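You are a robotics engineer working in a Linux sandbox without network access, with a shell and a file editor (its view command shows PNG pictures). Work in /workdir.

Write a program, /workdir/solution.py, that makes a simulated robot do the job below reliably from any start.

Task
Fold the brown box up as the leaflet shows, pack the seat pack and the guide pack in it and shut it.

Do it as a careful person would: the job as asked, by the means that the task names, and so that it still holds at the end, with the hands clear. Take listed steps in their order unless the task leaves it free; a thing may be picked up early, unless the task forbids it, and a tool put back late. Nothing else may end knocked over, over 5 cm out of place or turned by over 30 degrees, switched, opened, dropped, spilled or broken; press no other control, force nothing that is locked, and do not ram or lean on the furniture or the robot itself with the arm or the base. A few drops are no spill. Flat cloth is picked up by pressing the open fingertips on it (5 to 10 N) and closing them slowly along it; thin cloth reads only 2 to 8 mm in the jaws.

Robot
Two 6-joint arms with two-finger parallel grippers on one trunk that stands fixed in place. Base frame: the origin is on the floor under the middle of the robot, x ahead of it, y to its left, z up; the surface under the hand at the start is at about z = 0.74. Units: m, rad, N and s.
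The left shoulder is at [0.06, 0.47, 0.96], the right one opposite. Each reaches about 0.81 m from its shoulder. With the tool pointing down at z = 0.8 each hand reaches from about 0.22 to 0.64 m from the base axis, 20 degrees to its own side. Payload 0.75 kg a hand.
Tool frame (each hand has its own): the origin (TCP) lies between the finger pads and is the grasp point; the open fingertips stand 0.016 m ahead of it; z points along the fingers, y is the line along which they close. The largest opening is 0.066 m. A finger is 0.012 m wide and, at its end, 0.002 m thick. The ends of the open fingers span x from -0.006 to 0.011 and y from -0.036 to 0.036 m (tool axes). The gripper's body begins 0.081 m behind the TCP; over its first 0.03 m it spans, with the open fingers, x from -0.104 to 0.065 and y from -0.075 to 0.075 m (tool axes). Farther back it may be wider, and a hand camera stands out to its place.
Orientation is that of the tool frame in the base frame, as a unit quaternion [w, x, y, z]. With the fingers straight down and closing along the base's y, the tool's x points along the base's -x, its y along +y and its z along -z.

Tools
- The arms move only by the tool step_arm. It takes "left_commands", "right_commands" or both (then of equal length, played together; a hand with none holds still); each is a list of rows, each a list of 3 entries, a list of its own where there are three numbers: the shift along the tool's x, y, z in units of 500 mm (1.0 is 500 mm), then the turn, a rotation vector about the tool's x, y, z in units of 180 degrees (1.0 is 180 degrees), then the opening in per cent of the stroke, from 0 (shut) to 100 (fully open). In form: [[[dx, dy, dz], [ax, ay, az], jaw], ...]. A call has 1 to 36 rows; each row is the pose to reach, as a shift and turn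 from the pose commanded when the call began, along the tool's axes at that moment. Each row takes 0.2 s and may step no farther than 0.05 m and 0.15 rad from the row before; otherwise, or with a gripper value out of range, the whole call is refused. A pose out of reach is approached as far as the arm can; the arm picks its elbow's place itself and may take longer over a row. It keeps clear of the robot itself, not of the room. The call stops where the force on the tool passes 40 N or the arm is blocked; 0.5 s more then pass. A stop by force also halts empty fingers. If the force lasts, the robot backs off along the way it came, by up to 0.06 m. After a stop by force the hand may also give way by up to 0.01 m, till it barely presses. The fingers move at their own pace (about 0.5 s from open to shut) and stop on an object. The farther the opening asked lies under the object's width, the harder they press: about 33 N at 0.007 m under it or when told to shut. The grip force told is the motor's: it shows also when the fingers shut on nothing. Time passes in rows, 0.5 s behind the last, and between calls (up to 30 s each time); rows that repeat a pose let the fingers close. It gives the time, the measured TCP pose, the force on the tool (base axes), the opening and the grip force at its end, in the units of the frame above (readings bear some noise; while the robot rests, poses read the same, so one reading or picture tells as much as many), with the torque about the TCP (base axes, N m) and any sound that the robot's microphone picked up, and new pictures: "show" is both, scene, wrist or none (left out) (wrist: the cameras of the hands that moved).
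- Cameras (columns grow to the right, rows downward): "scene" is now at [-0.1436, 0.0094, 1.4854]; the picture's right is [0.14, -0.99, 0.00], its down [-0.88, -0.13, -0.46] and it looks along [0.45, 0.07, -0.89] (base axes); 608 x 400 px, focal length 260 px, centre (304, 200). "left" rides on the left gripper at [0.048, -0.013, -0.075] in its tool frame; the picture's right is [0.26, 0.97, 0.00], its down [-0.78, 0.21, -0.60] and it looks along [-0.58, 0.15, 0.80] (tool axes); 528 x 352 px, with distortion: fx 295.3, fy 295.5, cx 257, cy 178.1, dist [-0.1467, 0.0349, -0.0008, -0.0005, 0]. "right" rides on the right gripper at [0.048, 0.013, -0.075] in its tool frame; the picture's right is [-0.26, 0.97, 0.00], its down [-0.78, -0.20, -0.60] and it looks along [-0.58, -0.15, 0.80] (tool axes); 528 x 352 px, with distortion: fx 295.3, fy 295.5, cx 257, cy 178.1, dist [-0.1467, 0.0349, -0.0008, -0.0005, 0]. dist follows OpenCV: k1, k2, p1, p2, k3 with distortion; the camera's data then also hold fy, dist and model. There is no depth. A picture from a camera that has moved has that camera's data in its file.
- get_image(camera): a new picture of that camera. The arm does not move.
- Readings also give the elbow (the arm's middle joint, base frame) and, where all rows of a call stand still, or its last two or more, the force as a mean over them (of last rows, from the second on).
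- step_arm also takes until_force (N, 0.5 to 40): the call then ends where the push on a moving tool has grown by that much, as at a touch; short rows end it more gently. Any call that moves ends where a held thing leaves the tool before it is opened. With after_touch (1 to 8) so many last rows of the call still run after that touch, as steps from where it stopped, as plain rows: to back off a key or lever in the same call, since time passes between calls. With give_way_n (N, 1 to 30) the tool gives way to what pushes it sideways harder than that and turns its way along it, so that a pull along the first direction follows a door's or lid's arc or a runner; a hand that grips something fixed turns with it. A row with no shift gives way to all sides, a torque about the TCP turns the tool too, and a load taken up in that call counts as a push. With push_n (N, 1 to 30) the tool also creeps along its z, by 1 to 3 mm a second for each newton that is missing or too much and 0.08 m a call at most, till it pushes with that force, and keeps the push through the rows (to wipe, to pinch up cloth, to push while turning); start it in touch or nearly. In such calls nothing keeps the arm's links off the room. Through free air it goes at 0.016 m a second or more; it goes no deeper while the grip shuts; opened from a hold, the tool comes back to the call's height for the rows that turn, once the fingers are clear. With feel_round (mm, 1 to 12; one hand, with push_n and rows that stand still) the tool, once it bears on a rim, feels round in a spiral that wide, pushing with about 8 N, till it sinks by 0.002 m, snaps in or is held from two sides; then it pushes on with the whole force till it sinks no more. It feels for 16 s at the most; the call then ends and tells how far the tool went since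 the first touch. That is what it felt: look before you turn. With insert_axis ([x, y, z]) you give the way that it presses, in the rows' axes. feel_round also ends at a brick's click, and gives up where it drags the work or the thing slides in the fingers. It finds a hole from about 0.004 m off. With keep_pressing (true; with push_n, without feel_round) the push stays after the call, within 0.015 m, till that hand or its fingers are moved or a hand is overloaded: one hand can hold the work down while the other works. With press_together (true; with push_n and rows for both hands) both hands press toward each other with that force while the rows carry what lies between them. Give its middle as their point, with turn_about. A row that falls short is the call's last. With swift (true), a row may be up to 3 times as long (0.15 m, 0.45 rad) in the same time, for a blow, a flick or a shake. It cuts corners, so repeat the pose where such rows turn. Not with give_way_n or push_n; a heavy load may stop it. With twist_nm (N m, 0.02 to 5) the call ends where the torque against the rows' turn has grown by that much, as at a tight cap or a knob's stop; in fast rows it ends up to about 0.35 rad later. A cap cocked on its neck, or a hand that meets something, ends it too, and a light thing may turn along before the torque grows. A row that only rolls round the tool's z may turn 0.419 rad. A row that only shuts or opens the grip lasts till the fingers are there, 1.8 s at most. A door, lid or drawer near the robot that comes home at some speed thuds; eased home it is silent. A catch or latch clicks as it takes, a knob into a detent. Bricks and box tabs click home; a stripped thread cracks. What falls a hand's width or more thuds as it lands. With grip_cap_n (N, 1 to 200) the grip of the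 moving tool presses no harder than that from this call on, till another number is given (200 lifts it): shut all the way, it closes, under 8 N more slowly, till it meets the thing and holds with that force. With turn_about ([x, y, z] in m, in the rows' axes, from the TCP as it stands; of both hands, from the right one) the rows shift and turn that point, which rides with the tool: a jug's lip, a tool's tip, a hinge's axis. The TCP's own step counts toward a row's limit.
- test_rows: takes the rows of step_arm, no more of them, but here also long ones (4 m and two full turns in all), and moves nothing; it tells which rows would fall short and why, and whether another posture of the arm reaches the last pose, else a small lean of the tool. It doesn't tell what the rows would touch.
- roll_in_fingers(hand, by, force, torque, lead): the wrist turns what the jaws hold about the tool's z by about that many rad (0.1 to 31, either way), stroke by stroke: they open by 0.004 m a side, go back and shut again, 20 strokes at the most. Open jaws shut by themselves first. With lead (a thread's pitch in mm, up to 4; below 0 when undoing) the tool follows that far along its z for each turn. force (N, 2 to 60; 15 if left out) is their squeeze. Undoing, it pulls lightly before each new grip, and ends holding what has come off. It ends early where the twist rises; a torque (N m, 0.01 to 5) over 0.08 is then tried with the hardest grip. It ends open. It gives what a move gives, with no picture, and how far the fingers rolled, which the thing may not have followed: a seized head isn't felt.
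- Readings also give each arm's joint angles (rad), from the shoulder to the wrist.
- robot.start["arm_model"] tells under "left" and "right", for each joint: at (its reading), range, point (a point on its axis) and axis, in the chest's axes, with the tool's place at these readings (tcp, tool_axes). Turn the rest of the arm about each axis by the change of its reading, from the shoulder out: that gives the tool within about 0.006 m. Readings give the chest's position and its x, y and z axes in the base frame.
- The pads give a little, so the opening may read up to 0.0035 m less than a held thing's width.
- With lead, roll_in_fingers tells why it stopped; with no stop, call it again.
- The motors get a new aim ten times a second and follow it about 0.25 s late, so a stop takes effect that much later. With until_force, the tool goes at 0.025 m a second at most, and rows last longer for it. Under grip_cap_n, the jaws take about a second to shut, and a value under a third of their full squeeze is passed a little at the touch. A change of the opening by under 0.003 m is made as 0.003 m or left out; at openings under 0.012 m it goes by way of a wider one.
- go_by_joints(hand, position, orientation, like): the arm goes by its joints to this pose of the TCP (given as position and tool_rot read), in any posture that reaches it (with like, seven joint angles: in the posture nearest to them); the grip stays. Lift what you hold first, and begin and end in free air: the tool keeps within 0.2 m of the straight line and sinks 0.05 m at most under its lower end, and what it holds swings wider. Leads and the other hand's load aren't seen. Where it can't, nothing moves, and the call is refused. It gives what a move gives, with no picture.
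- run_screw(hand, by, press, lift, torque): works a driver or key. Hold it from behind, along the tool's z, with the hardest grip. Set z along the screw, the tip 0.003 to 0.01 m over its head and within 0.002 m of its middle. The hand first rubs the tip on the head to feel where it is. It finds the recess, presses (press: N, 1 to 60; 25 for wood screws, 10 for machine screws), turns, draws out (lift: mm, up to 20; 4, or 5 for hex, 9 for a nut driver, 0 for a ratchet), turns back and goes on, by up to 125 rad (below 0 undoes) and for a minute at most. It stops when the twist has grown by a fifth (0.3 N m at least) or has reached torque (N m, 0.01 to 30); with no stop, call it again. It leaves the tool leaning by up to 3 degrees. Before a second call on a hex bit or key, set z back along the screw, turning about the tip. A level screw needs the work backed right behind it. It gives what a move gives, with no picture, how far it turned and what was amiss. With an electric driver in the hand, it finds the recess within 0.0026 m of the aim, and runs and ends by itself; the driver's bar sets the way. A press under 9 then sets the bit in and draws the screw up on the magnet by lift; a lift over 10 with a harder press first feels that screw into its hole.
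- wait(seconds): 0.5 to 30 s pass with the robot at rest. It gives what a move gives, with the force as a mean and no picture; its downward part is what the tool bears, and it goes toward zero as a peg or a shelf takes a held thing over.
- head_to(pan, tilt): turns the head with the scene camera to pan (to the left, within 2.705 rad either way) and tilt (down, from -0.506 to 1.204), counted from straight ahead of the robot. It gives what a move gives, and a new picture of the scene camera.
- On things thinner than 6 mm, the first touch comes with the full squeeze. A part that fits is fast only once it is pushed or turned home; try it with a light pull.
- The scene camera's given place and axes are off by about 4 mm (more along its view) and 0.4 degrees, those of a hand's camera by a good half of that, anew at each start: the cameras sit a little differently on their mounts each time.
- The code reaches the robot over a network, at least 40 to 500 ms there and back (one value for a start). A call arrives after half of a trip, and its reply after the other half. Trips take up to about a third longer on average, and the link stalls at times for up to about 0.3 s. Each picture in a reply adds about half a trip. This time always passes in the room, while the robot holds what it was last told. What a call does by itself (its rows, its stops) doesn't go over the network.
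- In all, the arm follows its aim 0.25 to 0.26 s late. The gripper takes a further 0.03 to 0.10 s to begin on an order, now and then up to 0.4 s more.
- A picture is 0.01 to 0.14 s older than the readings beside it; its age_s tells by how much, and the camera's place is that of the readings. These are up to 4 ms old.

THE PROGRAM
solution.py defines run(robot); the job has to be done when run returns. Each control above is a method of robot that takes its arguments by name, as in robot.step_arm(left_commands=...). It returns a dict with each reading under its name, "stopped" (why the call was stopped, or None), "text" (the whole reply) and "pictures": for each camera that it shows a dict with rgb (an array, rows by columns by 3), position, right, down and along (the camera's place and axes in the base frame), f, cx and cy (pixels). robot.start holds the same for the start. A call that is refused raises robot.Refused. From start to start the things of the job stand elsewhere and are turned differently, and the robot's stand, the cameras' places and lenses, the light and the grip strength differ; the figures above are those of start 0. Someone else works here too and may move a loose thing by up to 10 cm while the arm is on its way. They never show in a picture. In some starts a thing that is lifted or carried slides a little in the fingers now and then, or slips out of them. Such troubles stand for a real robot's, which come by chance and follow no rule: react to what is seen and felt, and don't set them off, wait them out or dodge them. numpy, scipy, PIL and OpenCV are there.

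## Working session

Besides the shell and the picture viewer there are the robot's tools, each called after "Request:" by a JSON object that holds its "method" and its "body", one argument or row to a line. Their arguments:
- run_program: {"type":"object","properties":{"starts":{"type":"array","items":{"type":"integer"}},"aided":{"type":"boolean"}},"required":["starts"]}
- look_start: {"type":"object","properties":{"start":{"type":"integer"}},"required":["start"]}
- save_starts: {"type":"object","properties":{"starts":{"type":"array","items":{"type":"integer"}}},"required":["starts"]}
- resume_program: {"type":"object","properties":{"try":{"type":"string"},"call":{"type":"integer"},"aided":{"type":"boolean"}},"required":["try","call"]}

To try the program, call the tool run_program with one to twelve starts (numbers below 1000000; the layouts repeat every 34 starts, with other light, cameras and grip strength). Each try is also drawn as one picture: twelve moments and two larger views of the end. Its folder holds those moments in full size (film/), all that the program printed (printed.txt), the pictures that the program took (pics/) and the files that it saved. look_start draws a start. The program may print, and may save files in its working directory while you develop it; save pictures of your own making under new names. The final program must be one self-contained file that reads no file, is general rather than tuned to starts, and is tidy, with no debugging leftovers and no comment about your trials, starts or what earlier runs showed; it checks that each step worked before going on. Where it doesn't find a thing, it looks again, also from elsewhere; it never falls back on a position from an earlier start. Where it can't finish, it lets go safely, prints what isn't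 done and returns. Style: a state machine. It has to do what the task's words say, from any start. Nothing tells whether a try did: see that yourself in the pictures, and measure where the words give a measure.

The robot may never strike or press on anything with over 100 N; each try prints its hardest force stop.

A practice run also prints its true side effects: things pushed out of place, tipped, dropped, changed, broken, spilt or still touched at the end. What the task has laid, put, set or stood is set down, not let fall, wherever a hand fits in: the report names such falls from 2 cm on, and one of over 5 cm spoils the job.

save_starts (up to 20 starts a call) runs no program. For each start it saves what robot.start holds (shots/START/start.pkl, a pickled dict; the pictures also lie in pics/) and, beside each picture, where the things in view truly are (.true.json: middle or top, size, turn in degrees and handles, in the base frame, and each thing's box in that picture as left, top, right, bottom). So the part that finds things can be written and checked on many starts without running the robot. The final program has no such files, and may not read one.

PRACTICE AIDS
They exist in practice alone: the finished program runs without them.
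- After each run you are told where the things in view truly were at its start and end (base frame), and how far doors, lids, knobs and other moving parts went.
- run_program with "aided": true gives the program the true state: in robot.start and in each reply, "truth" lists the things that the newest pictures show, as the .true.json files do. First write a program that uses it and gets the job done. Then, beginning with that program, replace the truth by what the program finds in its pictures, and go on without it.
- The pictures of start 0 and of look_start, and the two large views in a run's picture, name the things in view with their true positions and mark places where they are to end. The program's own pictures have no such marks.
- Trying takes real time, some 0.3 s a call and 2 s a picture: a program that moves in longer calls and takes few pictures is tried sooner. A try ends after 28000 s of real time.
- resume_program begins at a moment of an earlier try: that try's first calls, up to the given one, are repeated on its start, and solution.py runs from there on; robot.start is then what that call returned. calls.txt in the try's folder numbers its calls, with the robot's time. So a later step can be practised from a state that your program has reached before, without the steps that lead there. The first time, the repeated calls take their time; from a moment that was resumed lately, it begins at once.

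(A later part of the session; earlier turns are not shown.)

```bash
cd /workdir; cat dev/model.py dev/exp.py dev/ops.py dev/mk.sh; cat dev/x/e22.py
```

```text
def _panels():
    def sym(p): return p+[(-u,v) for u,v in p[::-1]]
    P={'base':(None,(0,0),(1,0),sym([(81.5,-71.6),(81.5,71.6)])),
       'front':('base',(0,71.6),(1,0),sym([(83,71.6),(83,114.6)])),
       'top':('front',(0,114.6),(1,0),sym([(78.9,114.6),(78.5,121.4)])),
       'inner':('top',(0,121.4),(1,0),sym([(78.5,121.4),(76.1,161.4),(62.5,161.4),(60,164.3),(30,164.3),(27.5,161.4)])),
       'back':('base',(0,-71.6),(-1,0),sym([(81.1,-114.5),(81.1,-71.6)])),
       'lid':('back',(0,-114.5),(-1,0),sym([(77.5,-247.6),(77,-114.5)])),
       'flap':('lid',(0,-247.6),(-1,0),sym([(60.3,-282.1),(72.2,-247.6)]))}
    for s,n in ((1,'+'),(-1,'-')):
        m=lambda p:[(s*u,v) for u,v in p][::s]
        P['side'+n]=('base',(s*81.5,0),(0,-s),m([(81.5,-68.2),(124.5,-68.2),(124.5,68.2),(81.5,68.2)]))
        P['fear'+n]=('side'+n,(0,68.2),(1,0),m([(84.7,68.2),(122.5,68.2),(122.5,103.1),(112.7,123.1),(84.7,123.1)]))
        P['bear'+n]=('side'+n,(0,-68.2),(-1,0),m([(84.7,-119.3),(112.3,-119.3),(122.5,-99.3),(122.5,-68.2),(84.7,-68.2)]))
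        P['wing'+n]=('lid',(s*77,0),(0,-s),m([(77,-241),(111.6,-227.4),(111.6,-160.1),(104.3,-145.5),(97.1,-134.6),(88.8,-125.7),(77,-121.5)]))
    return {k:(a,np.array([*b,0])*1e-3,np.array([*c,0.]),np.c_[d,np.zeros(len(d))]*1e-3) for k,(a,b,c,d) in P.items()}
PANELS=_panels(); THICK=0.003; TABLE=0.74
NAMES={'front':'front wall','top':'wall top','inner':'inner wall','back':'back wall','lid':'lid','flap':'lid flap','side+':'left side','side-':'right side','fear+':'left front ear','fear-':'right front ear','bear+':'left back ear','bear-':'right back ear','wing+':'left lid wing','wing-':'right lid wing'}
class Box:
    def __init__(s,x,y,yaw,ang=None): s.x,s.y,s.yaw=x,y,yaw; s.ang=dict.fromkeys(PANELS,0.); s.ang.update(ang or {}); s.z=TABLE+THICK/2; s.tilt=np.eye(3)
    def copy(s,**k):
        b=Box(s.x,s.y,s.yaw,s.ang); b.z=s.z; b.tilt=s.tilt; return b
    def bent(s,ang):
        b=s.copy(); b.ang.update(ang); return b
    @property
    def R(s): return s.tilt@Rz(s.yaw)
    def frame(s,n):
        par,piv,ax,_=PANELS[n]
        if par is None: return s.R,np.array([s.x,s.y,s.z])
        R,t=s.frame(par); Rj=ex(ax*np.radians(s.ang[n])); return R@Rj,t+R@(piv-Rj@piv)
    def at(s,u,v,w=0,n='base'):
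        R,t=s.frame(n); return t+R@(np.array([u,v,w])*1e-3)
    def loc(s,p): return s.R.T@(p-[s.x,s.y,s.z])*1e3
    def slabs(s):
        out={}
        for n,(_,_,_,poly) in PANELS.items():
            R,t=s.frame(n); out[n]=np.r_[poly+[0,0,THICK/2],poly-[0,0,THICK/2]]@R.T+t
        return out
def cuboid(x,y,z): return np.array([(a,b,c) for a in x for b in y for c in z],float)
def hand_parts(h,width):
    w=width*500; P={}
    for sg in (1,-1):
        P['finger%+d'%sg]=np.vstack([cuboid(x,[sg*(w+y[0]),sg*(w+y[1])],[z]) for z,x,y in [(0,(-6,5),(0,2)),(-48,(-21,14),(3,23)),(-70,(-31,24),(5,27)),(-97,(-25,15),(6,27))]])
    P['rail']=cuboid((-34,24),(-75,75),(-130,-97)); c=13 if h=='right' else -13
    P['cam']=cuboid((24,60),(c-11,c+11),(-102,-82)); P['bigcam']=cuboid((-109,-45),(-24,24),(-158,-106)); P['bracket']=cuboid((-45,-30),(-15,15),(-150,-115)); P['wrist']=cuboid((-35,25),(-27,27),(-235,-130))
    return {k:v*1e-3 for k,v in P.items()}
def truth_box(T,prev=None):
    b=T['brown box']; out=Box(b['centre'][0],b['centre'][1],b['yaw']-180,prev.ang if prev else None)
    for k,n in NAMES.items():
        if n in T: out.ang[k]=T[n]['now']
    A=[];B=[]
    for k,n in NAMES.items():
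        if n in T and k in('front','back','side+','side-'): A.append(PANELS[k][1]); B.append(T[n]['pivot'])
    if len(A)>=3:
        A=np.array(A+[[0,0,0]]);B=np.array(B+[b['centre']]); R=Rot.align_vectors(B-B.mean(0),A-A.mean(0))[0].as_matrix(); t=B.mean(0)-R@A.mean(0)
        y=np.degrees(np.arctan2(R[1,0],R[0,0])); out.yaw+=np.clip((y-out.yaw+180)%360-180,-.5,.5); out.x,out.y=t[:2]
        if b['tilt']>0: out.tilt=R@Rz(-out.yaw); out.z=t[2]
    out.yaw=(out.yaw+180)%360-180
    return out
import re
KEEP=('cmd','goal','side','F','lo','hi','jaw','dq')
def setup(robot,start=17):
    quiet(); g=Rig(robot); cal=CAL
    for h in HANDS: g.arm[h].dq=np.array(cal[h][:6])
    g.box=None; g.said={}
    if STATE:
        n,arms,ang=pickle.loads(STATE); g.r.n=n
        for h in HANDS: g.arm[h].__dict__.update(arms[h])
        g.box=Box(0,0,0,ang)
    f=open('states.pkl','wb')
    def keep():
        upd(g); pickle.dump((g.r.n,{h:{k:getattr(a,k) for k in KEEP} for h,a in g.arm.items()},g.box.ang),f); f.flush()
    for name in ('go','play','look','wait'):
        def w(*a,_f=getattr(g,name),**k):
            try: return _f(*a,**k)
            finally: keep()
        setattr(g,name,w)
    upd(g)
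    if not STATE:
        for h,y in (('left',.25),('right',-.25)): g.go(h,np.array([.36,y,.97]),DOWN)
    return g
def upd(g):
    if 'brown box' in g.truth: g.box=truth_box(g.truth,g.box)
    return g.box
def say(g,tag,hs=HANDS,angs=None):
    b=upd(g); g.r.tag=tag; t=''
    for h in hs:
        a=g.arm[h]; t+=' %s%s F%s'%(h[0],b.loc(a.pose()[0]).round(1),(b.R.T@a.force()).round().astype(int))+(' w%.1f g%.0f'%(a.width*1e3,a.grip) if a.jaw<100 and a.width>.001 else '')+' |%d|'%np.linalg.norm(g.last[h+'_contact_force'])
    tilt=g.truth.get('brown box',{}).get('tilt',-1)
    print(g.r.n,tag,re.sub(r' +',' ',t).replace('[ ','['),'box %.0f %.0f %.1f'%(b.x*1e3,b.y*1e3,b.yaw)+(' tilt%d'%tilt if tilt else ''),' '.join('%s %.0f'%(k,v) for k,v in b.ang.items() if abs(v-g.said.get(k,0))>1 or k in (angs or ())),*g.heard); g.heard.clear()
    g.said.update({k:v for k,v in b.ang.items() if abs(v-g.said.get(k,0))>1})
Z=np.array([0,0,1.]); DRY=False
def sd(a): return np.sin(np.radians(a))
def cd(a): return np.cos(np.radians(a))
class Pinch:
    """one hand: inner fingertip on the parent panel, outer finger lifts the panel"""
    def __init__(s,b,panel,t,W,flip,psi):
        par,piv,ax,_=PANELS[panel]; R,o=b.frame(par); s.ax=R@ax; s.O=o+R@(piv+abs(ax)*t*1e-3); s.S=np.cross(Z,s.ax); s.W=W; s.psi=psi
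        s.R0=ex(np.radians(psi)*np.cross(Z,R@abs(ax)))@frame(-Z,flip*(R@abs(ax)))
    def inner(s,d,th): return np.array([-d,1.0+2*sd(max(th,0))+5.5*abs(sd(s.psi))*cd(th)])
    def edge(s,a): return np.array([s.W*cd(a)+1.5*sd(a),s.W*sd(a)-1.5*cd(a)])
    def c(s,a,d,th): return (s.edge(a)-s.inner(d,th))@[-sd(th),cd(th)]
    def width(s,a,d,th):
        I=s.inner(d,th); e=np.array([cd(th),sd(th)]); n=np.array([sd(a),-cd(a)])
        if a-th<85: return (s.edge(a)-I)@e-0.079*max(s.c(a,d,th),0)
        return (1.5-n@I)/(n@e)
    def row(s,d,th,w,lead=0,N=0,up=0,f=0):
        M=s.inner(d,th)+w/2*np.array([cd(th),sd(th)])
        return s.O+(s.S*M[0]+Z*(M[1]+up))*1e-3,ex(s.ax*np.radians(th))@s.R0,float(np.clip((w-2-lead)/.66,0,100)),np.r_[-Z*N-s.S*f,np.cross(-s.S*w/2e3*cd(th),-Z*N)]
def stage(g,h,panel,t,W,flip,psi,a0,target,thmax=36,hold=0,N=17,f=7,gap=5,cap=10.5,verbose=False):
    A=g.arm[h]; P=Pinch(upd(g),panel,t,W,flip,psi); th0=-1.8 if a0<10 else -1
    d=min(68-gap-P.edge(a0)[0],W-2); w0=P.width(a0,d,th0); wo=min(68,P.edge(a0)[0]+d+gap+2)
    if a0>5: f,cap=4,8
    p,R,j,_=P.row(d,th0,wo)
    g.travel(h,p+Z*max(.012,W*sd(a0)*1e-3+.008),R,j,up=.81,learn=True,grip_cap_n=cap)
    rows=g.line(h,p,R,j,step=.005)+[P.row(d,th0,wo,0,N*k) for k in (.3,.6,1,1)]; g.play({h:rows})
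    if verbose: say(g,'down d %.1f'%d,[h])
    P.O+=Z*(A.pose()[0]-p)[2]
    lead=lambda th,a:float(np.clip((60-(a-th))/3,1,16)); push=lambda th,a:min(f,max(4,f-(th-10)/2.5))*float(np.clip((45-(a-th))/20,0,1))
    l,f0=lead(th0,a0),push(th0,a0)
    g.play({h:[P.row(d,th0,w,l*k,N,0,f0*m) for w,k,m in ((wo-3,0,0),(w0,0,0),(w0,.3,.3),(w0,1,.6),(w0,1,1),(w0,1,1),(w0,1,1))]})
    if verbose: say(g,'closed w0 %.1f'%w0,[h])
    path=[(th0,w0,a0)]; c0=P.c(a0,d,th0); a=a0
    for th in np.linspace(th0,thmax,19)[1:]:
        aa=np.arange(a,th+90,.25); a=aa[np.argmin([abs(P.c(x,d,th)-c0) for x in aa])]; path.append((th,P.width(a,d,th),a))
        if a>=target: break
    n=len(path)
    if a-th>36 and a<target: path+=[(th,P.width(x,d,th),x) for x in np.linspace(a,target,int((target-a)/5)+2)[1:]]
    rows=[P.row(d,th,w,lead(th,a),N,0,push(th,a)) for th,w,a in path]
    for i,k,c in ((0,8,cap),(8,n,8),(n,len(rows),13)):
        if rows[i:k]:
            g.play({h:rows[i:k]},grip_cap_n=c)
            if verbose: say(g,'  th %.0f w %.1f a %.0f'%path[:k][-1],[h])
    if hold: g.wait(hold)
    say(g,'%s d %.0f th %.0f w %.1f a %.0f'%(panel,d,*path[-1]),[h])
    th=path[-1][0]; w=A.width*1e3+2
    g.play({h:[P.row(d,th,x,0,N*.6) for x in np.linspace(w,68,int((68-w)/4)+2)[1:]]+[P.row(d,th,68,0,N*k,up) for k,up in ((.6,0),(.3,0),(0,3),(0,12),(0,30),(0,50))]}); say(g,'  released',[h])
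def fold(g,h,panel,t,W,flip,psi,rest,top,hold,**k):
    for i in range(6):
        a0=upd(g).ang[panel]
        if a0>rest: return True
        try: stage(g,h,panel,t,W,flip,psi,a0,top if a0>45 else 115,hold=hold if a0>45 else 0,**k)
        except Short as e:
            print(e); A=g.arm[h]; g.move(h,A.pose()[0]+Z*.004,jaw=100,hold=3); g.move(h,A.pose()[0]+Z*.05)
def sgn(g,h): return 1 if (h=='left')==(abs(g.box.yaw)<90) else -1
def hold(g,h,u,v,tilt=28,N=18,panel='base',look=False):
    """both open fingertips press on the floor of the box; the hand leans toward its own side"""
    b=upd(g); s=sgn(g,h); A=g.arm[h]; R=b.R@Rx(-s*tilt)@Rz(-90*s if look else 90*s)@DOWN; p=b.at(u,v,1+5.7*sd(tilt))
    g.travel(h,p+Z*.012,R,100,learn=True)
    rows=g.line(h,p,R,step=.005); rows+=g.line(h,p,R,F=-Z*N,start=rows[-1],hold=1); g.play({h:rows})
def lift(g,h,dz=.07):
    A=g.arm[h]; p,R=A.pose(); rows=g.line(h,p,R); rows+=g.line(h,p+Z*.01,R,start=rows[-1],step=.005); rows+=g.line(h,p+Z*dz,R,start=rows[-1]); g.play({h:rows})
def drag(g,h,x,y,yaw,N=10):
    b=upd(g); A=g.arm[h]; p,R=A.pose(); T=Rz(yaw-b.yaw); p2=np.array([x,y,b.z])+T@(p-b.at(0,0)); R2=T@R; off=np.zeros(3); w=np.zeros(3)
    for i in range(3):
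        g.move(h,p2+off,ex(w)@R2,F=-Z*N,step=.008,turn=.04,hold=1); e=p2-A.pose()[0]; e[2]=0; er=rv(R2@A.pose()[1].T)*Z
        if np.linalg.norm(e)<.004 and abs(er[2])<.02: break
        off+=e; w+=er
    g.move(h,*A.pose(),F=-Z*N,hold=1)
    if DRY: g.box.x,g.box.y,g.box.yaw=x,y,yaw
def turn(g,h,panel,at,zdir,xdir,top,hold,back,pose={},clear=.035,jaw=45,verbose=False):
    """grip a panel by its faces and swing it about its crease"""
    b=upd(g); a0=b.ang[panel]; A=g.arm[h]; b2=b.bent(pose)
    def row(a,j,off=0,b=b2):
        c=b.bent({panel:a}); R=c.frame(panel)[0]@Rl; return c.at(*at,0,panel)-R[:,2]*off,R,j,np.zeros(3)
    for sg in (1,-1):
        Rl=frame(zdir,np.array(xdir)*sg); Q=np.array([A.solve(*row(a,0)[:2])[0] for a in np.linspace(a0,top,12)])
        if abs(Q[:,5]).max()<3 and abs(np.diff(Q[:,5])).max()<1: break
    p,R,_,_=row(a0,jaw,clear,b); g.travel(h,p,R,jaw,learn=True,grip_cap_n=25)
    rows=g.line(h,*row(a0,jaw,0,b)[:3],step=.008)+[row(a0,0,0,b)]*6; g.play({h:rows}); say(g,'gripped %s %d'%(panel,sg),[h])
    E=np.linspace(a0,top,int((top-a0)/7)+2)
    for part in (np.array_split(E,3) if verbose else [E]):
        g.play({h:[row(a,0) for a in part]+[row(part[-1],0)]}); say(g,' %s %.0f'%(panel,part[-1]),[h])
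    g.wait(hold)
    g.play({h:[row(a,0) for a in np.linspace(top,back,int((top-back)/7)+2)[1:]]+[row(back,jaw*.7)]*3+[row(back,jaw*.7,o) for o in (.01,.02,.035,.05)]}); say(g,'  off',[h])
    if DRY: g.box.ang[panel]=back
def ear(g,h,name,top=147,hold=10,**k):
    s=1 if name[-1]=='+' else -1; f=1 if name[0]=='f' else -1; side='side'+name[-1]
    turn(g,h,name,(s*108.5,f*100),(-s,0,0),(0,f,0),top,hold,85,{side:min(84,g.box.ang[side])},**k)
def reach_out(R,n,depth):
    """how far the shut fingers stand out from their tip toward -n, within depth above the tip"""
    m=0
    for a,b in (((-5.5,2,0),(-20.5,23,-48)),((5.5,2,0),(14.5,23,-48))):
        for sg in (1,-1):
            A=R@(np.array(a)*[1,sg,1]); B=R@(np.array(b)*[1,sg,1]); k=np.clip((depth-A[2])/(B[2]-A[2]),0,1)
            m=max(m,-n@A,-n@(A+(B-A)*k))
    return m
O3=np.zeros(3)
def grab(g,h,panel,at,zdir,xdir,jaw=45,clear=.04,signs=(1,-1)):
    b=upd(g); A=g.arm[h]; p=b.at(*at,0,panel); best=None
    for sg in signs:
        R=b.frame(panel)[0]@frame(zdir,np.array(xdir)*sg); q=A.solve(p,R)[0]
        if best is None or abs(q[5])<best[0]: best=(abs(q[5]),R)
    R=best[1]; g.travel(h,p-R[:,2]*clear,R,jaw,learn=True,grip_cap_n=25)
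    g.play({h:g.line(h,p,R,jaw,step=.008)+[(p,R,0,O3)]*6}); say(g,'gripped '+panel,[h]); return p,R
def letgo(g,h,jaw=35,clear=.05):
    p,R=g.arm[h].pose(g.arm[h].goal); g.play({h:[(p,R,jaw,O3)]*3+[(p-R[:,2]*clear*k,R,jaw,O3) for k in (.2,.4,.7,1)]})
def carry(g,h,x,y,yaw,v=-25,s=-1):
    p,R=grab(g,h,'side'+'-+'[s>0],(s*107,v),(-s,0,0),(0,1,0)); b=upd(g); T=Rz(yaw-b.yaw)
    g.move(h,np.array([x,y,b.z])+T@(p-b.at(0,0)),T@R,step=.012,turn=.06,hold=1); letgo(g,h)
    if DRY: g.box.x,g.box.y,g.box.yaw=x,y,yaw
    say(g,'carried',[h])
def tipup(g,h,s,f,top,hold):
    p,R=grab(g,h,'side'+'-+'[s>0],(s*99,f*46),(-s,0,0),(0,f,0),signs=(1,)); b=upd(g); O=b.at(0,f*71.6); ax=b.R@[-f,0,0]
    def row(a): T=ex(ax*np.radians(a)); return O+T@(p-O)+Z*min(.004,a*3e-4),T@R,0,O3
    E=np.linspace(0,top,int(top/5)+1); g.play({h:[row(a) for a in E]}); say(g,'tipped',[h]); g.wait(hold)
    g.play({h:[row(a) for a in E[::-1]]}); letgo(g,h); say(g,'back',[h])
    if DRY: g.box.ang['front' if f>0 else 'back']=25
def v2(a): return np.array([cd(a),sd(a)])
def roll(g,h,u=-30,err=(0,0),push=6,skip=0):
    b=upd(g); A=g.arm[h]; k0=[b.ang[n] for n in ('front','top','inner')]; a0=sum(k0); T=('front','top','inner')
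    def pose(M,ln,psi,w,F):
        M=M+v2(90-ln)*5.5*sd(psi)+err; return b.at(u,71.6+M[0],M[1]),b.R@Rx(-ln)@Ry(-psi)@DOWN,float(np.clip((w-2)/.66,0,100)),b.R@np.r_[0,F]
    def row(f,t,i,out=0,up=0):
        al=f+t+i; E=43*v2(f)+6.8*v2(f+t)+40*v2(al)+1.5*v2(al-90); e=v2(-40); I=E-8*v2(max(al,75))+e*np.interp(al,[120,170],[2,0]); w=np.interp(al,[30,90,140],[18,44,44])
        return pose(I+e*w/2+[out,up],40,0,w,v2(al+90)*np.interp(al,[a0,a0+40,110,150],[0,2.3,2.5,4.5])*(out==0))
    def curl(ln,w,z,lead,fv,fz): return pose(np.array([1.5,z])-v2(-ln)*w/2,ln,np.interp(ln,[0,30],[30,0]),w-lead,[-fv,-fz])
    if not skip: g.travel(h,*row(*k0,14,30)[:3],learn=True,grip_cap_n=200); g.play({h:g.line(h,*row(*k0,14)[:3],step=.01)+[row(*k0,o) for o in (10,6,3,0)]}); say(g,'at edge',[h])
    off=np.zeros(3); K=np.array([k0,(52,9,7),(76,8,7),(89,12,9),(90,38,12)])
    for k0,k1 in zip(K,K[1:] if not skip else []):
        n=int(abs((k1-k0)/[3,6,6]).max())+1
        g.track(h,[row(*k) for k in np.linspace(k0,k1,n+1)[1:]],off,3); print('   want',b.loc(row(*k1)[0]).round(1)[1:],(b.R.T@off*1e3).round()[1:],end=' '); say(g,' roll %d %d %d'%tuple(k1),[h],T)
    K=np.array([(40,46,37,0,4,4),(40,48,25,0,push,5),(30,39,25,0,push,5),(19,30,26,1,push,5),(9,18.5,26,2,push,4),(0,10,26,1,2,3)])
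    K=K[max(0,skip-1):]
    for k0,k1 in zip(K,K[1:]):
        g.play({h:[curl(*k) for k in np.linspace(k0,k1,5)[1:]]}); print('   want',b.loc(curl(*k1)[0]).round(1)[1:],end=' '); say(g,' curl %d %d'%tuple(k1[:2]),[h],T)
def latch(g,h,o,v=64.5):
    A=g.arm[h]; T=('front','top','inner'); g.move(h,*A.pose(),0,F=-Z*3,hold=3,grip_cap_n=12); say(g,'shut',[h],T); lift(g,o,.06); b=upd(g)
    R=b.R@Ry(6)@Rx(25)@Rz(-65)@DOWN; p=b.at(55,v,47.5); q=g.arm[o].pose(g.arm[o].goal)[0]
    rows=g.line(o,b.at(55,-15,70),R,0); rows+=g.line(o,p+Z*.01,R,start=rows[-1]); g.play({o:rows},grip_cap_n=10)
    off=np.zeros(3); g.track(o,[(p+Z*.005,R,0,O3)]*4,off,2); say(g,'above',[o],T); off[2]=0
    for N in (0,8,15,20): g.move(o,p+off,R,F=-Z*N,hold=1); say(g,'press %d'%N,HANDS,T)
    for cap in (10,8,6,4): g.move(h,*A.pose(A.goal),0,F=-Z*3,hold=4,grip_cap_n=cap); say(g,'cap %d'%cap,HANDS,T)
    g.move(h,*A.pose(A.goal),30,hold=4); say(g,'open',HANDS,T)
    g.move(o,p+Z*.02,R); g.move(o,b.at(55,-40,100),R); letgo(g,h,50); say(g,'off',[h],T)
def peek(g,h,eye,target,down=(0,0,-1)):
    b=upd(g); e=b.at(*eye); p,R=cam_pose(h,e,b.at(*target)-e,b.R@np.array(down,float)); g.travel(h,p+R@TIP,R,100,up=.8); return g.look(h)
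def clamp(g,h,u,psi=0,N=0):
    """grip the double front wall from above"""
    b=upd(g); R=b.R@Ry(-psi)@DOWN; p=b.at(u,68.2,22+5.5*sd(abs(psi))); g.travel(h,p-R[:,2]*.04,R,50,learn=True,grip_cap_n=200)
    rows=g.line(h,p,R,50,step=.008)+[(p,R,0,O3)]*5
    if N: rows+=[(p,R,0,-Z*N)]*2
    g.play({h:rows}); say(g,'clamped',[h]); return p,R
def backup(g,h,top=88,hold=10,to=None):
    p,R=clamp(g,h,0); b=upd(g); O=b.at(0,-71.6); ax=b.R@[1,0,0]
    if to:
        T=Rz(to[2]-b.yaw); p=np.array([to[0],to[1],b.z])+T@(p-b.at(0,0)); R=T@R; g.move(h,p,R,step=.012,turn=.06,hold=1); b=Box(*to); O=b.at(0,-71.6); ax=b.R@[1,0,0]; say(g,'carried',[h])
        if DRY: g.box.x,g.box.y,g.box.yaw=to
    def row(a): T=ex(ax*np.radians(a)); return O+T@(p-O),T@R,0,-Z*min(3,a/15)
    E=np.linspace(0,top,int(top/5)+1)
    for part in np.array_split(E,3): g.play({h:[row(a) for a in part]+[row(part[-1])]}); say(g,'tipped %d'%part[-1],[h])
    g.wait(hold); g.play({h:[row(a) for a in E[::-1]]}); say(g,'back',[h]); letgo(g,h,50); say(g,'off',[h])
    if DRY: g.box.ang.update(back=38,lid=-6)
def crease(g,h,panel,at,beta,zdir,xdir,top,hold,back,lid,jaw=45,cap=25,clear=.095):
    """grip a panel of the raised lid by its faces and swing it; beta(a): swivel of the hand on the panel; lid(a): angle of the back wall"""
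    b=upd(g); a0=b.ang[panel]; A=g.arm[h]; l0=b.ang['back']
    def row(a,j,off=0,l=None,be=None):
        c=b.bent({panel:a,'back':lid(a) if l is None else l}); R=c.frame(panel)[0]@Rz(beta(a) if be is None else be)@frame(zdir,xdir); return c.at(*at,0,panel)-R[:,2]*off,R,j,O3
    g.travel(h,*row(a0,jaw,clear,l0)[:3],learn=True,grip_cap_n=cap)
    g.play({h:g.line(h,*row(a0,jaw,0,l0)[:3],step=.012)+[row(a0,0,0,l0)]*6}); say(g,'gripped '+panel,[h])
    E=np.linspace(a0,top,int((top-a0)/6)+2)
    for part in np.array_split(E,3): g.play({h:[row(a,0) for a in part]+[row(part[-1],0)]}); say(g,' %s %.0f'%(panel,part[-1]),[h])
    g.wait(hold); n=int((top-back)/7)+2; be=beta(top)
    g.play({h:[row(a,0,0,l,be) for a,l in zip(np.linspace(top,back,n),np.linspace(lid(top),l0,n))]+[row(back,jaw*.7,0,l0,be)]*3+[row(back,jaw*.7,o,l0,be) for o in np.linspace(0,clear,7)[1:]]}); say(g,'  off',[h])
    if DRY: g.box.ang[panel]=back
def wing(g,h,s,top=122,hold=10,back=72): crease(g,h,'wing'+'-+'[s>0],(s*103,-217),lambda a:s*12,(0,1,0),(s,0,0),top,hold,back,lambda a:45)
def flap(g,h,top=142,hold=10,back=84): crease(g,h,'flap',(0,-267),lambda a:0,(0,1,0),(-1,0,0),top,hold,back,lambda a:np.interp(a,[0,top],[40,10]),clear=.05)
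#!/bin/bash
# mk.sh experiment.py start [run call]
cd /workdir; cat dev/lib0.py dev/lib1.py dev/model.py dev/exp.py dev/ops.py > solution.py
python3 - "$@" >> solution.py <<'PY'
import pickle,sys
a=sys.argv; c=pickle.load(open('dev/cal%s.pkl'%(a[2] if len(a)>2 else 17),'rb')); print('CAL=',{h:v.round(5).tolist() for h,v in c.items()})
st=None
if len(a)>4:
    f=open('runs/%s/states.pkl'%a[3],'rb')
    while True:
        s=pickle.load(f)
        if s[0]==int(a[4]): st=pickle.dumps(s); break
print('STATE=',st)
PY
cat $1 >> solution.py; python3 -m py_compile solution.py && echo ok
def run(robot):
    g=setup(robot); h,o='left','right'; b=upd(g)
    g.travel(o,np.array([.36,-.4,1.0]),DOWN,up=.98); g.look('scene'); clamp(g,h,-30,30,6)
    for s in (1,-1): wing(g,o,s); g.look('scene')
    flap(g,o); g.look('scene'); say(g,'end')
```

```bash
cd /workdir; ls runs | tail -5; ls runs/050_start17 runs/050_start17/pics | head -60; cat runs/050_start17/out.txt; cat dev/view.py; cat dev/dry.py; cat shots/17/pics/*scene*.true.json | head -c 5000
```

```text
046_start17
047_start17
048_start17
049_start17
050_start17
runs/050_start17:
calls.txt
film
film.png
log.pkl
out.txt
pics
printed.txt
solution.py
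states.pkl

runs/050_start17/pics:
239_right.json
239_right.png
239_scene.json
239_scene.png
241_scene.json
241_scene.png
252_scene.json
252_scene.png
260_scene.json
260_scene.png
268_scene.json
268_scene.png
193 clamped  l[-30.4 67.1 24.8] F[2 -2 -7] w8.3 g29 |14| box 387 -109 -0.2 front 90 top 76 inner 104 back 40 side+ 89 fear+ 90 bear+ 87 side- 89 fear- 90 bear- 88
195 gripped wing+  r[104.4 -183.8 90.9] F[0 1 0] w2.1 g24 |5| box 387 -109 -0.4 back 37
196  wing+ 41  r[98.3 -162.5 114.5] F[1 1 -3] w2.1 g24 |20| box 387 -109 -0.4 back 42 lid 2 wing+ 40
197  wing+ 81  r[82.3 -156.5 121.5] F[1 2 -3] w1.9 g24 |18| box 387 -109 -0.4 wing+ 80
198  wing+ 122  r[64.9 -158.8 118.4] F[1 0 0] w1.9 g24 |17| box 387 -110 -0.4 back 44 lid 0 flap -8 wing+ 121
200   off  r[91.6 -228. 184.5] F[-1 -1 2] w21.0 g0 |8| box 387 -110 -0.5 back 40 flap -1 wing+ 72
203 gripped wing-  r[-101.2 -183.9 93.7] F[3 6 -6] w1.9 g29 |12| box 388 -110 -0.2 
204  wing- 41  r[-95.1 -164.6 115.2] F[2 5 -5] w1.9 g30 |10| box 387 -110 -0.5 back 47 lid -2 wing- 38
205  wing- 81  r[-80.9 -158.2 121.3] F[-1 -1 3] w1.9 g29 |12| box 387 -110 -0.5 wing- 79
206  wing- 122  r[-65.5 -160.3 118.7] F[2 2 -2] w1.9 g30 |15| box 388 -110 0.0 back 46 flap -10 wing- 120
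208   off  r[-94.5 -227.7 184.5] F[-3 -5 8] w21.0 g0 |9| box 389 -110 0.0 back 42 flap -1 wing- 71
211 gripped flap  r[1.7 -221.2 127. ] F[1 3 -2] w1.9 g29 |7| box 389 -110 0.0 back 41 flap -0
212  flap 46  r[1.7 -231.4 104.5] F[2 1 -8] w1.9 g30 |7| box 388 -110 -0.2 back 28 lid 0 flap 45
213  flap 94  r[2.4 -231.2 74.6] F[-1 1 9] w1.9 g28 |12| box 388 -110 -0.2 back 18 flap 93
214  flap 142  r[3.7 -227.3 35.6] F[0 1 4] w1.9 g29 |14| box 388 -110 -0.5 back 8 flap 141
216   off  r[1.1 -165. 171.7] F[-1 1 6] w21.0 g0 |9| box 388 -110 -0.4 back 21 flap 84
217 end  l[-29.9 67. 24.6] F[1 -1 -5] w8.3 g29 |11| r[1.1 -165. 171.7] F[-1 1 6] w21.0 g0 |9| box 388 -110 -0.4 
exec(open('/workdir/dev/vis0.py').read()); exec(open('/workdir/dev/lib1.py').read()); exec(open('/workdir/dev/model.py').read())
from scipy.spatial import ConvexHull
from scipy.optimize import nnls
PLATE=cuboid((0.0,0.187),(-.6,.6),(.775,.833))
def draw(solids,target,az,el,size=0.3,px=450):
    a,e=np.radians([az,el]); d=-np.array([np.cos(a)*np.cos(e),np.sin(a)*np.cos(e),np.sin(e)]); r=np.array([-np.sin(a),np.cos(a),0]); V=np.array([r,np.cross(d,r),d]); k=px/size
    im=np.full((px,px,3),255,np.uint8); Z=np.full((px,px),9.,np.float32); ID=np.zeros((px,px),np.int32); Y,X=np.mgrid[:px,:px]
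    for si,(pts,col) in enumerate(solids):
        Q=(pts-target)@V.T; H=ConvexHull(Q)
        for tri,eq in zip(H.simplices,H.equations):
            if eq[2]>-1e-4: continue
            m=np.zeros((px,px),np.uint8); cv2.fillConvexPoly(m,np.round((Q[tri,:2]*k+px/2)*16).astype(np.int32),1,shift=4); m=m>0
            z=np.clip(-(eq[3]+eq[0]*(X[m]-px/2)/k+eq[1]*(Y[m]-px/2)/k)/eq[2],Q[tri,2].min(),Q[tri,2].max()); ok=z<Z[m]; yy,xx=Y[m][ok],X[m][ok]
            Z[yy,xx]=z[ok]; ID[yy,xx]=si+1; im[yy,xx]=np.clip(np.array(col)*(0.55+0.45*abs(eq[:3]@unit([.3,.5,.8]))),0,255)
    im[(ID!=np.roll(ID,1,0))|(ID!=np.roll(ID,1,1))]=0
    return im
def hand_solids(h,p,R,w): return {k:v@R.T+p for k,v in hand_parts(h,w).items()}
def scene(box,hands,plate=True):
    S=[(cuboid((.22,.7),(-.6,.4),(.735,.74)),(150,200,170))]+([(PLATE,(120,120,130))] if plate else [])
    S+=[(v,(235,190,130) if k[:4] not in('fear','bear','wing','flap') else (240,160,110)) for k,v in box.slabs().items()]
    for h,(p,R,w) in hands.items(): S+=[(v,(110,140,255) if h=='left' else (255,110,130)) for v in hand_solids(h,p,R,w).values()]
    return S
def dist(A,B):
    D=(A[:,None]-B[None]).reshape(-1,3)*1e3; x,_=nnls(np.vstack([D.T,np.full(len(D),1e3)]),[0,0,0,1e3],maxiter=2000); return np.linalg.norm(D.T@x/x.sum())
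def gaps(box,hands,lim=8):
    H={h:hand_solids(h,*v) for h,v in hands.items()}; out=[]; O={**box.slabs(),'plate':PLATE}
    def near(a,b): return (np.maximum(a.min(0)-b.max(0),b.min(0)-a.max(0))<lim*1e-3).all()
    for h in H:
        for k,a in H[h].items():
            if a[:,2].min()<TABLE+lim*1e-3: out.append((h[0]+'.'+k,'table',(a[:,2].min()-TABLE)*1e3))
            for n,b in list(O.items())+([('R.'+n,b) for n,b in H['right'].items()] if h=='left' and 'right' in H else []):
                if near(a,b) and dist(a,b)<lim: out.append((h[0]+'.'+k,n,dist(a,b)))
    return ' '.join('%s/%s:%.1f'%o for o in out)
def states(d,cal):
    L=loadlog(d); arms={h:Arm(L[0][2] if 'arm_model' in L[0][2] else pickle.load(open('/workdir/shots/17/start.pkl','rb')),h) for h in HANDS}; box=None
    for h in HANDS: arms[h].dq=cal[h][:6]
    for i,(name,k,r,tag) in enumerate(L):
        if 'left_position' not in r: continue
        for a in arms.values(): a.read(r)
        T={t['name'].replace('brown box ',''):t for t in r['truth']}
        if 'brown box' in T: box=truth_box(T,box)
        yield i,tag,box,{h:(*a.pose(),a.width) for h,a in arms.items()}
def sheet(items,views,out='/tmp/a.png',cols=4,px=450):
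    ims=[]
    for tag,box,hands in items:
        for tg,az,el,size in views:
            im=draw(scene(box,hands,abs((az+box.yaw)%360-180)>60 or el>60),box.at(*tg),az+box.yaw,el,size,px); cv2.putText(im,tag,(4,14),0,.45,(200,0,0)); ims.append(im)
    ims+=[ims[0]*0]*(-len(ims)%cols)
    Image.fromarray(np.vstack([np.hstack(ims[i:i+cols]) for i in range(0,len(ims),cols)])).save(out)
"""dry.py [RUN CALL]: kinematic dry run of solution.py"""
import sys,os,pickle,traceback,io; sys.path.insert(0,'/workdir/dev')
a=sys.argv[1:]; os.makedirs('/tmp/dry',exist_ok=True); os.chdir('/tmp/dry')
G={}; exec(compile(open('/workdir/solution.py').read(),'/workdir/solution.py','exec'),G); G['quiet']=lambda:None
globals().update({k:v for k,v in G.items() if k in('np','Kin','qR','Rq','ex','rv','IDX','HANDS')})
def loadlog(d):
    out=[]
    with open(d+'/log.pkl','rb') as f:
        while True:
            try: out.append(pickle.load(f))
            except EOFError: return out
L=loadlog('/workdir/runs/'+a[0]); S=[]
f=open('/workdir/runs/%s/states.pkl'%a[0],'rb')
try:
    while True: S.append(pickle.load(f)[0])
except EOFError: pass
k=int(a[1])-(S[-1]-(len(L)-1)); st=dict(L[0][2])
for e in L[1:k+1]: st.update({x:v for x,v in e[2].items() if x!='truth' or v})
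from scipy.optimize import nnls
PLATE=G['cuboid']((0.0,0.187),(-.6,.6),(.775,.833))
def dist(A,B):
    D=(A[:,None]-B[None]).reshape(-1,3)*1e3; x,_=nnls(np.vstack([D.T,np.full(len(D),1e3)]),[0,0,0,1e3],maxiter=2000); return float(np.linalg.norm(D.T@x/x.sum()))
class Fake:
    class Refused(Exception): pass
    def __init__(s):
        s.gap={}; s.g=None; s.start=st; s.K={h:Kin(st,h) for h in HANDS}; s.q={h:np.array(st[h+'_joint angles'])[IDX] for h in HANDS}; s.w={h:st[h+'_width'] for h in HANDS}; s.cmd={h:s.K[h].fk(s.q[h])[:2] for h in HANDS}; s.t=0; s.lo={h:np.full(6,9.) for h in HANDS}; s.hi={h:np.full(6,-9.) for h in HANDS}; s.q5={h:9 for h in HANDS}
        if G.get('STATE'):
            for h in HANDS: s.cmd[h]=pickle.loads(G['STATE'])[1][h]['cmd']
    def rep(s):
        r=dict(st); r['stopped']=None; r['text']=''; r['time_s']=s.t; r['pictures']={c:None for c in('scene','left','right')}
        for h in HANDS:
            q=s.q[h]+G['Arm'](st,h).band(s.q[h])[0]; p,R,_,_=s.K[h].fk(q); r[h+'_position']=p; r[h+'_tool_rot']=Rq(R); r[h+'_joint angles']=np.insert(q,2,0); r[h+'_width']=s.w[h]
        return r
    def check(s,Q):
        H={}
        for h in HANDS:
            p,R,_,P=s.K[h].fk(Q[h]+G['CAL'][h][:6]); p=p+R@G['TIP']; H[h]={k:v@R.T+p for k,v in G['hand_parts'](h,s.w[h]).items()}
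        def note(k,d):
            if d<s.gap.get(k,(15,))[0]: s.gap[k]=(round(d,1),round(s.t))
        def near(a,b): return (np.maximum(a.min(0)-b.max(0),b.min(0)-a.max(0))<.015).all()
        for h in HANDS:
            for k,a in H[h].items():
                if k[0]!='f': note(h[0]+'.'+k+'/table',(a[:,2].min()-.74)*1e3)
                for n,b in [('plate',PLATE)]+(list(s.g.box.slabs().items()) if s.g and s.h==h else [])+(list(H['right'].items()) if h=='left' else []):
                    if near(a,b): note(h[0]+'.'+k+'/'+n,dist(a,b))
    def step_arm(s,**k):
        T={h:[] for h in HANDS}
        for h in HANDS:
            if h+'_commands' in k:
                p0,R0=s.cmd[h]
                for d,w,j in k[h+'_commands']:
                    s.cmd[h]=(p0+R0@np.array(d)*.5,R0@ex(np.array(w)*np.pi)); q,e=s.K[h].ik(*s.cmd[h],s.q[h])
                    if abs(q-s.q[h]).max()>.6: print('JUMP',h,(q-s.q[h]).round(2))
                    T[h].append(q); s.q[h]=q; s.w[h]=j*.00066; s.lo[h]=np.minimum(s.lo[h],q); s.hi[h]=np.maximum(s.hi[h],q); s.q5[h]=min(s.q5[h],abs(q[4]))
                n=len(k[h+'_commands'])
        for i in range(0,n):
            s.check({h:(T[h][i] if T[h] else s.q[h]) for h in HANDS})
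        s.t+=n*.2+.7; return s.rep()
    def go_by_joints(s,hand,position,orientation,like=None):
        s.cmd[hand]=(np.array(position),qR(orientation)); s.q[hand]=s.K[hand].ik(*s.cmd[hand],np.array(like)[IDX])[0]; s.t+=3; return s.rep()
    def get_image(s,camera): return s.rep()
    def wait(s,seconds): s.t+=seconds; return s.rep()
F=Fake()
if '-v' not in a: G['say']=lambda g,tag,*x,**k:None
G['DRY']=True
_t=G['Rig'].travel
def trav(g,h,*a,**k):
    F.g,F.h=g,h
    try: return _t(g,h,*a,**k)
    finally: F.g=None
G['Rig'].travel=trav
def upd(g):
    if g.box is None or not hasattr(g,'dry'):
        g.dry=1; g.box=G['truth_box']({t['name'].replace('brown box ',''):t for t in st['truth']},g.box)
    return g.box
G['upd']=upd
try: G['run'](F)
except Exception: print(''.join(traceback.format_exc().splitlines(True)[-12:]))
print('time %.0f'%F.t,'gaps',{k:(float(a),b) for k,(a,b) in F.gap.items()})
for h in HANDS: print(h,'lo',F.lo[h].round(2),'hi',F.hi[h].round(2),'min|q5| %.2f'%F.q5[h])
{"time_s": 0.0, "things": [{"name": "brown box", "centre": [0.388, 0.015, 0.741], "size": [0.163, 0.143, 0.003], "yaw": 175.0, "tilt": 0, "foot_top_z": [0.74, 0.743], "box": [293, 136, 337, 177]}, {"name": "seat pack", "centre": [0.349, 0.347, 0.752], "size": [0.078, 0.042, 0.024], "yaw": 72.0, "tilt": 0, "foot_top_z": [0.74, 0.764], "box": [214, 148, 239, 166]}, {"name": "brown box inside", "top": [0.388, 0.013, 0.743], "size": [0.136, 0.106], "yaw": 175.0}, {"name": "guide pack", "centre": [0.453, 0.274, 0.75], "size": [0.06, 0.046, 0.02], "yaw": -45.0, "tilt": 0, "foot_top_z": [0.74, 0.76], "box": [241, 128, 261, 146]}, {"name": "brown box right side", "centre": [0.285, 0.024, 0.741], "moves": "turns", "axis": [0.09, 1.0, 0.0], "pivot": [0.307, 0.022, 0.741], "now": 0.0, "shut_open": [90.0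, 0.0], "box": [292, 171, 331, 187]}, {"name": "brown box right back ear", "centre": [0.277, -0.068, 0.741], "handles": [[0.28, -0.087, 0.741]], "moves": "turns", "axis": [-1.0, 0.09, 0.0], "pivot": [0.279, -0.044, 0.741], "now": 0.0, "shut_open": [90.0, 0.0], "box": [330, 178, 345, 188]}, {"name": "brown box back wall", "centre": [0.38, -0.078, 0.741], "moves": "turns", "axis": [-1.0, 0.09, 0.0], "pivot": [0.382, -0.056, 0.741], "now": -0.0, "shut_open": [90.0, 0.0], "box": [332, 141, 349, 179]}, {"name": "brown box right front ear", "centre": [0.293, 0.119, 0.741], "handles": [[0.299, 0.139, 0.741]], "moves": "turns", "axis": [1.0, -0.09, 0.0], "pivot": [0.29, 0.092, 0.741], "now": -0.0, "shut_open": [90.0, 0.0], "box": [277, 170, 294, 181]}, {"name": "brown box right lid wing", "centre": [0.279, -0.16, 0.741], "handles": [[0.268, -0.169, 0.741]], "moves": "turns", "axis": [0.09, 1.0, 0.0], "pivot": [0.295, -0.159, 0.741], "now": 0.0, "shut_open": [90.0, 0.0], "box": [346, 178, 379, 191]}, {"name": "brown box front wall", "centre": [0.396, 0.108, 0.741], "moves": "turns", "axis": [1.0, -0.09, 0.0], "pivot": [0.394, 0.086, 0.741], "now": -0.0, "shut_open": [90.0, 0.0], "box": [281, 135, 301, 172]}, {"name": "brown box lid", "centre": [0.372, -0.166, 0.741], "moves": "turns", "axis": [-1.0, 0.09, 0.0], "pivot": [0.378, -0.099, 0.741], "now": 0.0, "shut_open": [90.0, 0.0], "box": [344, 144, 383, 183]}, {"name": "brown box inner wall", "centre": [0.4, 0.157, 0.741], "handles": [[0.401, 0.17, 0.741]], "moves": "turns", "axis": [1.0, -0.09, 0.0], "pivot": [0.398, 0.136, 0.741], "now": 0.0, "shut_open": [90.0, 0.0], "box": [269, 135, 289, 169]}, {"name": "brown box wall top", "centre": [0.398, 0.133, 0.741], "moves": "turns", "axis": [1.0, -0.09, 0.0], "pivot": [0.398, 0.129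, 0.741], "now": -0.0, "shut_open": [90.0, 0.0], "box": [280, 136, 290, 169]}, {"name": "brown box left side", "centre": [0.491, 0.006, 0.741], "moves": "turns", "axis": [-0.09, -1.0, 0.0], "pivot": [0.469, 0.008, 0.741], "now": 0.0, "shut_open": [90.0, 0.0], "box": [302, 128, 338, 141]}, {"name": "brown box left back ear", "centre": [0.482, -0.086, 0.741], "handles": [[0.472, -0.103, 0.741]], "moves": "turns", "axis": [-1.0, 0.09, 0.0], "pivot": [0.485, -0.062, 0.741], "now": 0.0, "shut_open": [90.0, 0.0], "box": [337, 133, 350, 142]}, {"name": "brown box left front ear", "centre": [0.498, 0.101, 0.741], "handles": [[0.491, 0.123, 0.741]], "moves": "turns", "axis": [1.0, -0.09, 0.0], "pivot": [0.497, 0.074, 0.741], "now": -0.0, "shut_open": [90.0, 0.0], "box": [288, 128, 303, 136]}]}
```

View /workdir/runs/050_start17/film.png

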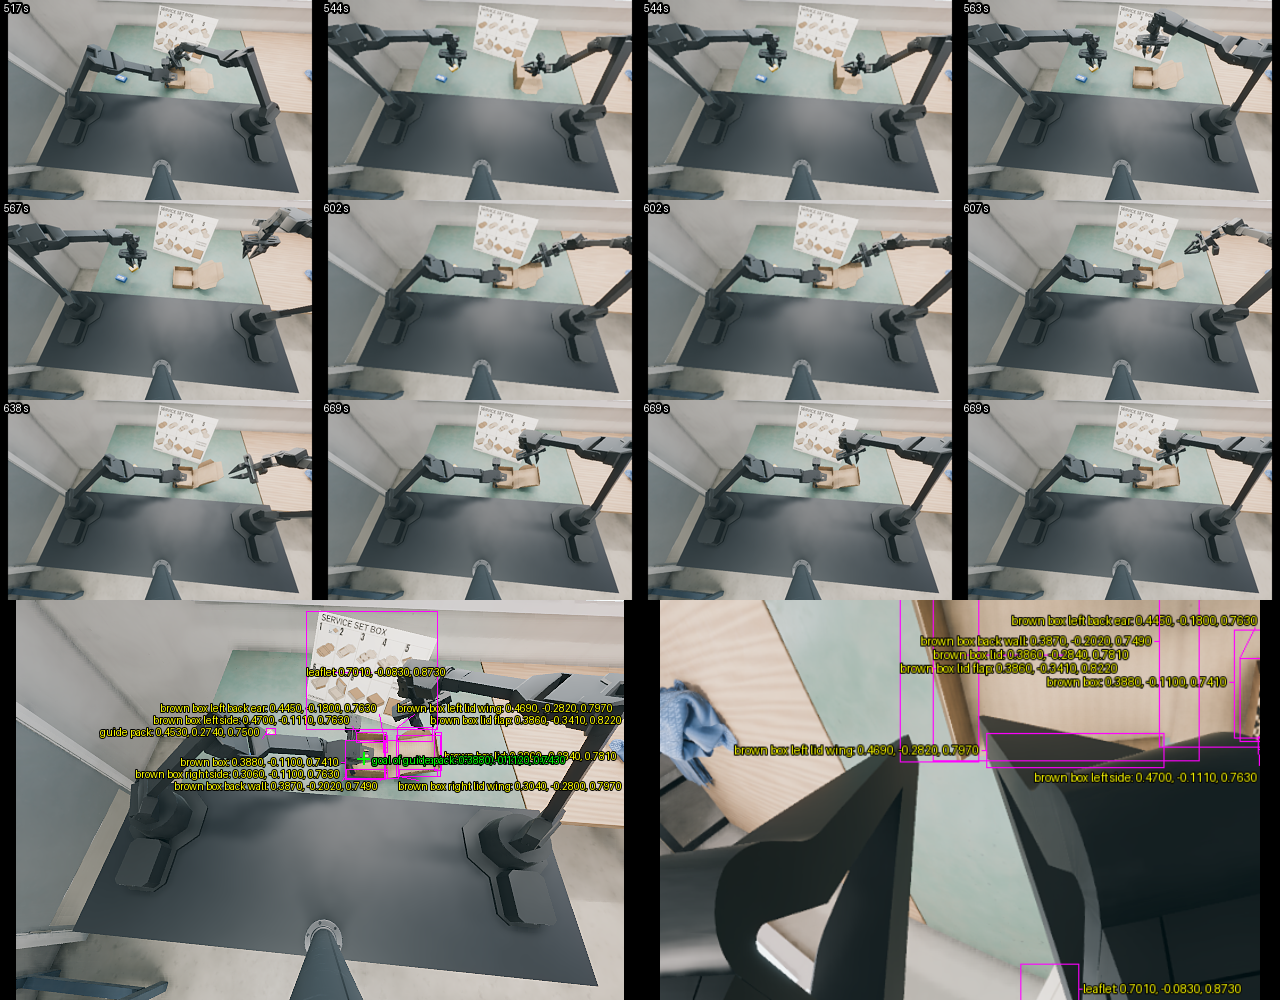

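```bash
cd /workdir; cat runs/050_start17/printed.txt | head -40; ls runs/050_start17/film; cat dev/x/e20.py; cat dev/x/e12.py dev/x/e14.py dev/x/e15.py dev/x/e18.py dev/x/e21.py
```

```text
00_517s.png
01_544s.png
02_544s.png
03_563s.png
04_567s.png
05_602s.png
06_602s.png
07_607s.png
08_638s.png
09_669s.png
10_669s.png
11_669s.png
def run(robot):
    g=setup(robot); h,o='left','right'; A=g.arm[h]; T=('front','top','inner'); b=upd(g); g.look('left')
    R=b.R@Ry(6)@Rx(25)@Rz(-65)@DOWN; p=b.at(55,66,47.5); pF,RF=A.pose()
    g.move(h,pF-Z*.012,RF,0,F=-Z*13,hold=2,grip_cap_n=7,step=.004); pF,RF=A.pose();  g.move(h,pF,RF,0,F=-Z*5,hold=2,grip_cap_n=7); say(g,'F down',[h],T)
    for N in (0,12,18,25): g.move(o,p,R,F=b.R@[0,.25*N,-N],hold=1); say(g,'press %d'%N,HANDS,T)
    for cap in (5,3,5,8): g.move(h,*A.pose(),0,F=-Z*8,hold=4,grip_cap_n=cap); say(g,'cap %d'%cap,HANDS,T)
def run(robot):
    g=setup(robot); h='right'; A=g.arm[h]
    hold(g,h,0,0,tilt=10,N=10,look=True); drag(g,h,.415,-.11,0); say(g,'drag',[h]); lift(g,h); g.look('scene')
    for panel in ('side+','side-'): fold(g,h,panel,-20,43,-1,0,74,141,30,verbose=True)
    g.travel(h,np.array([.36,-.25,.92]),DOWN,show='both')
def run(robot):
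    g=setup(robot); g.look('scene'); h,o='right','left'
    drag(g,h,.39,-.19,0,N=14); lift(g,h); g.look('scene'); g.travel(h,np.array([.36,-.3,.88]),DOWN)
    hold(g,o,0,148,tilt=30,N=12); say(g,'held',[o])
    for n in ('fear+','fear-','bear+','bear-'): ear(g,h,n,verbose=True); g.look('scene')
    lift(g,o); g.travel('left',np.array([.36,.25,.92]),DOWN,show='both')
def run(robot):
    g=setup(robot); g.look('scene'); h,o='left','right'
    tipup(g,h,-1,1,62,4); g.travel(h,np.array([.36,.2,.88]),DOWN); g.look('scene')
    hold(g,o,0,-12,tilt=25,N=16); say(g,'held',[o])
    roll(g,h)
    g.travel('left',np.array([.36,.25,.92]),DOWN); lift(g,o); g.travel(o,np.array([.36,-.25,.92]),DOWN,show='both'); say(g,'end')
def run(robot):
    g=setup(robot); h,o='left','right'; g.travel(h,np.array([.36,.2,.88]),DOWN); g.look('scene')
    hold(g,o,-20,-12,tilt=25,N=16); say(g,'held',[o])
    roll(g,h); latch(g,h,o)
    g.travel('left',np.array([.36,.25,.92]),DOWN); g.travel(o,np.array([.36,-.25,.92]),DOWN,show='both'); say(g,'end')
def run(robot):
    g=setup(robot); h,o='left','right'; b=upd(g)
    p,R=g.arm[o].pose(); g.move(o,p,R); g.move(o,p+Z*.02,R); g.move(o,b.at(55,-40,100),R); letgo(g,h,50); g.travel(h,np.array([.33,.2,.9]),DOWN); g.look('scene'); say(g,'off',[h])
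    backup(g,o,to=(.385,-.11,0)); g.travel(o,np.array([.36,-.1,.98]),DOWN,show='both'); say(g,'end')
```

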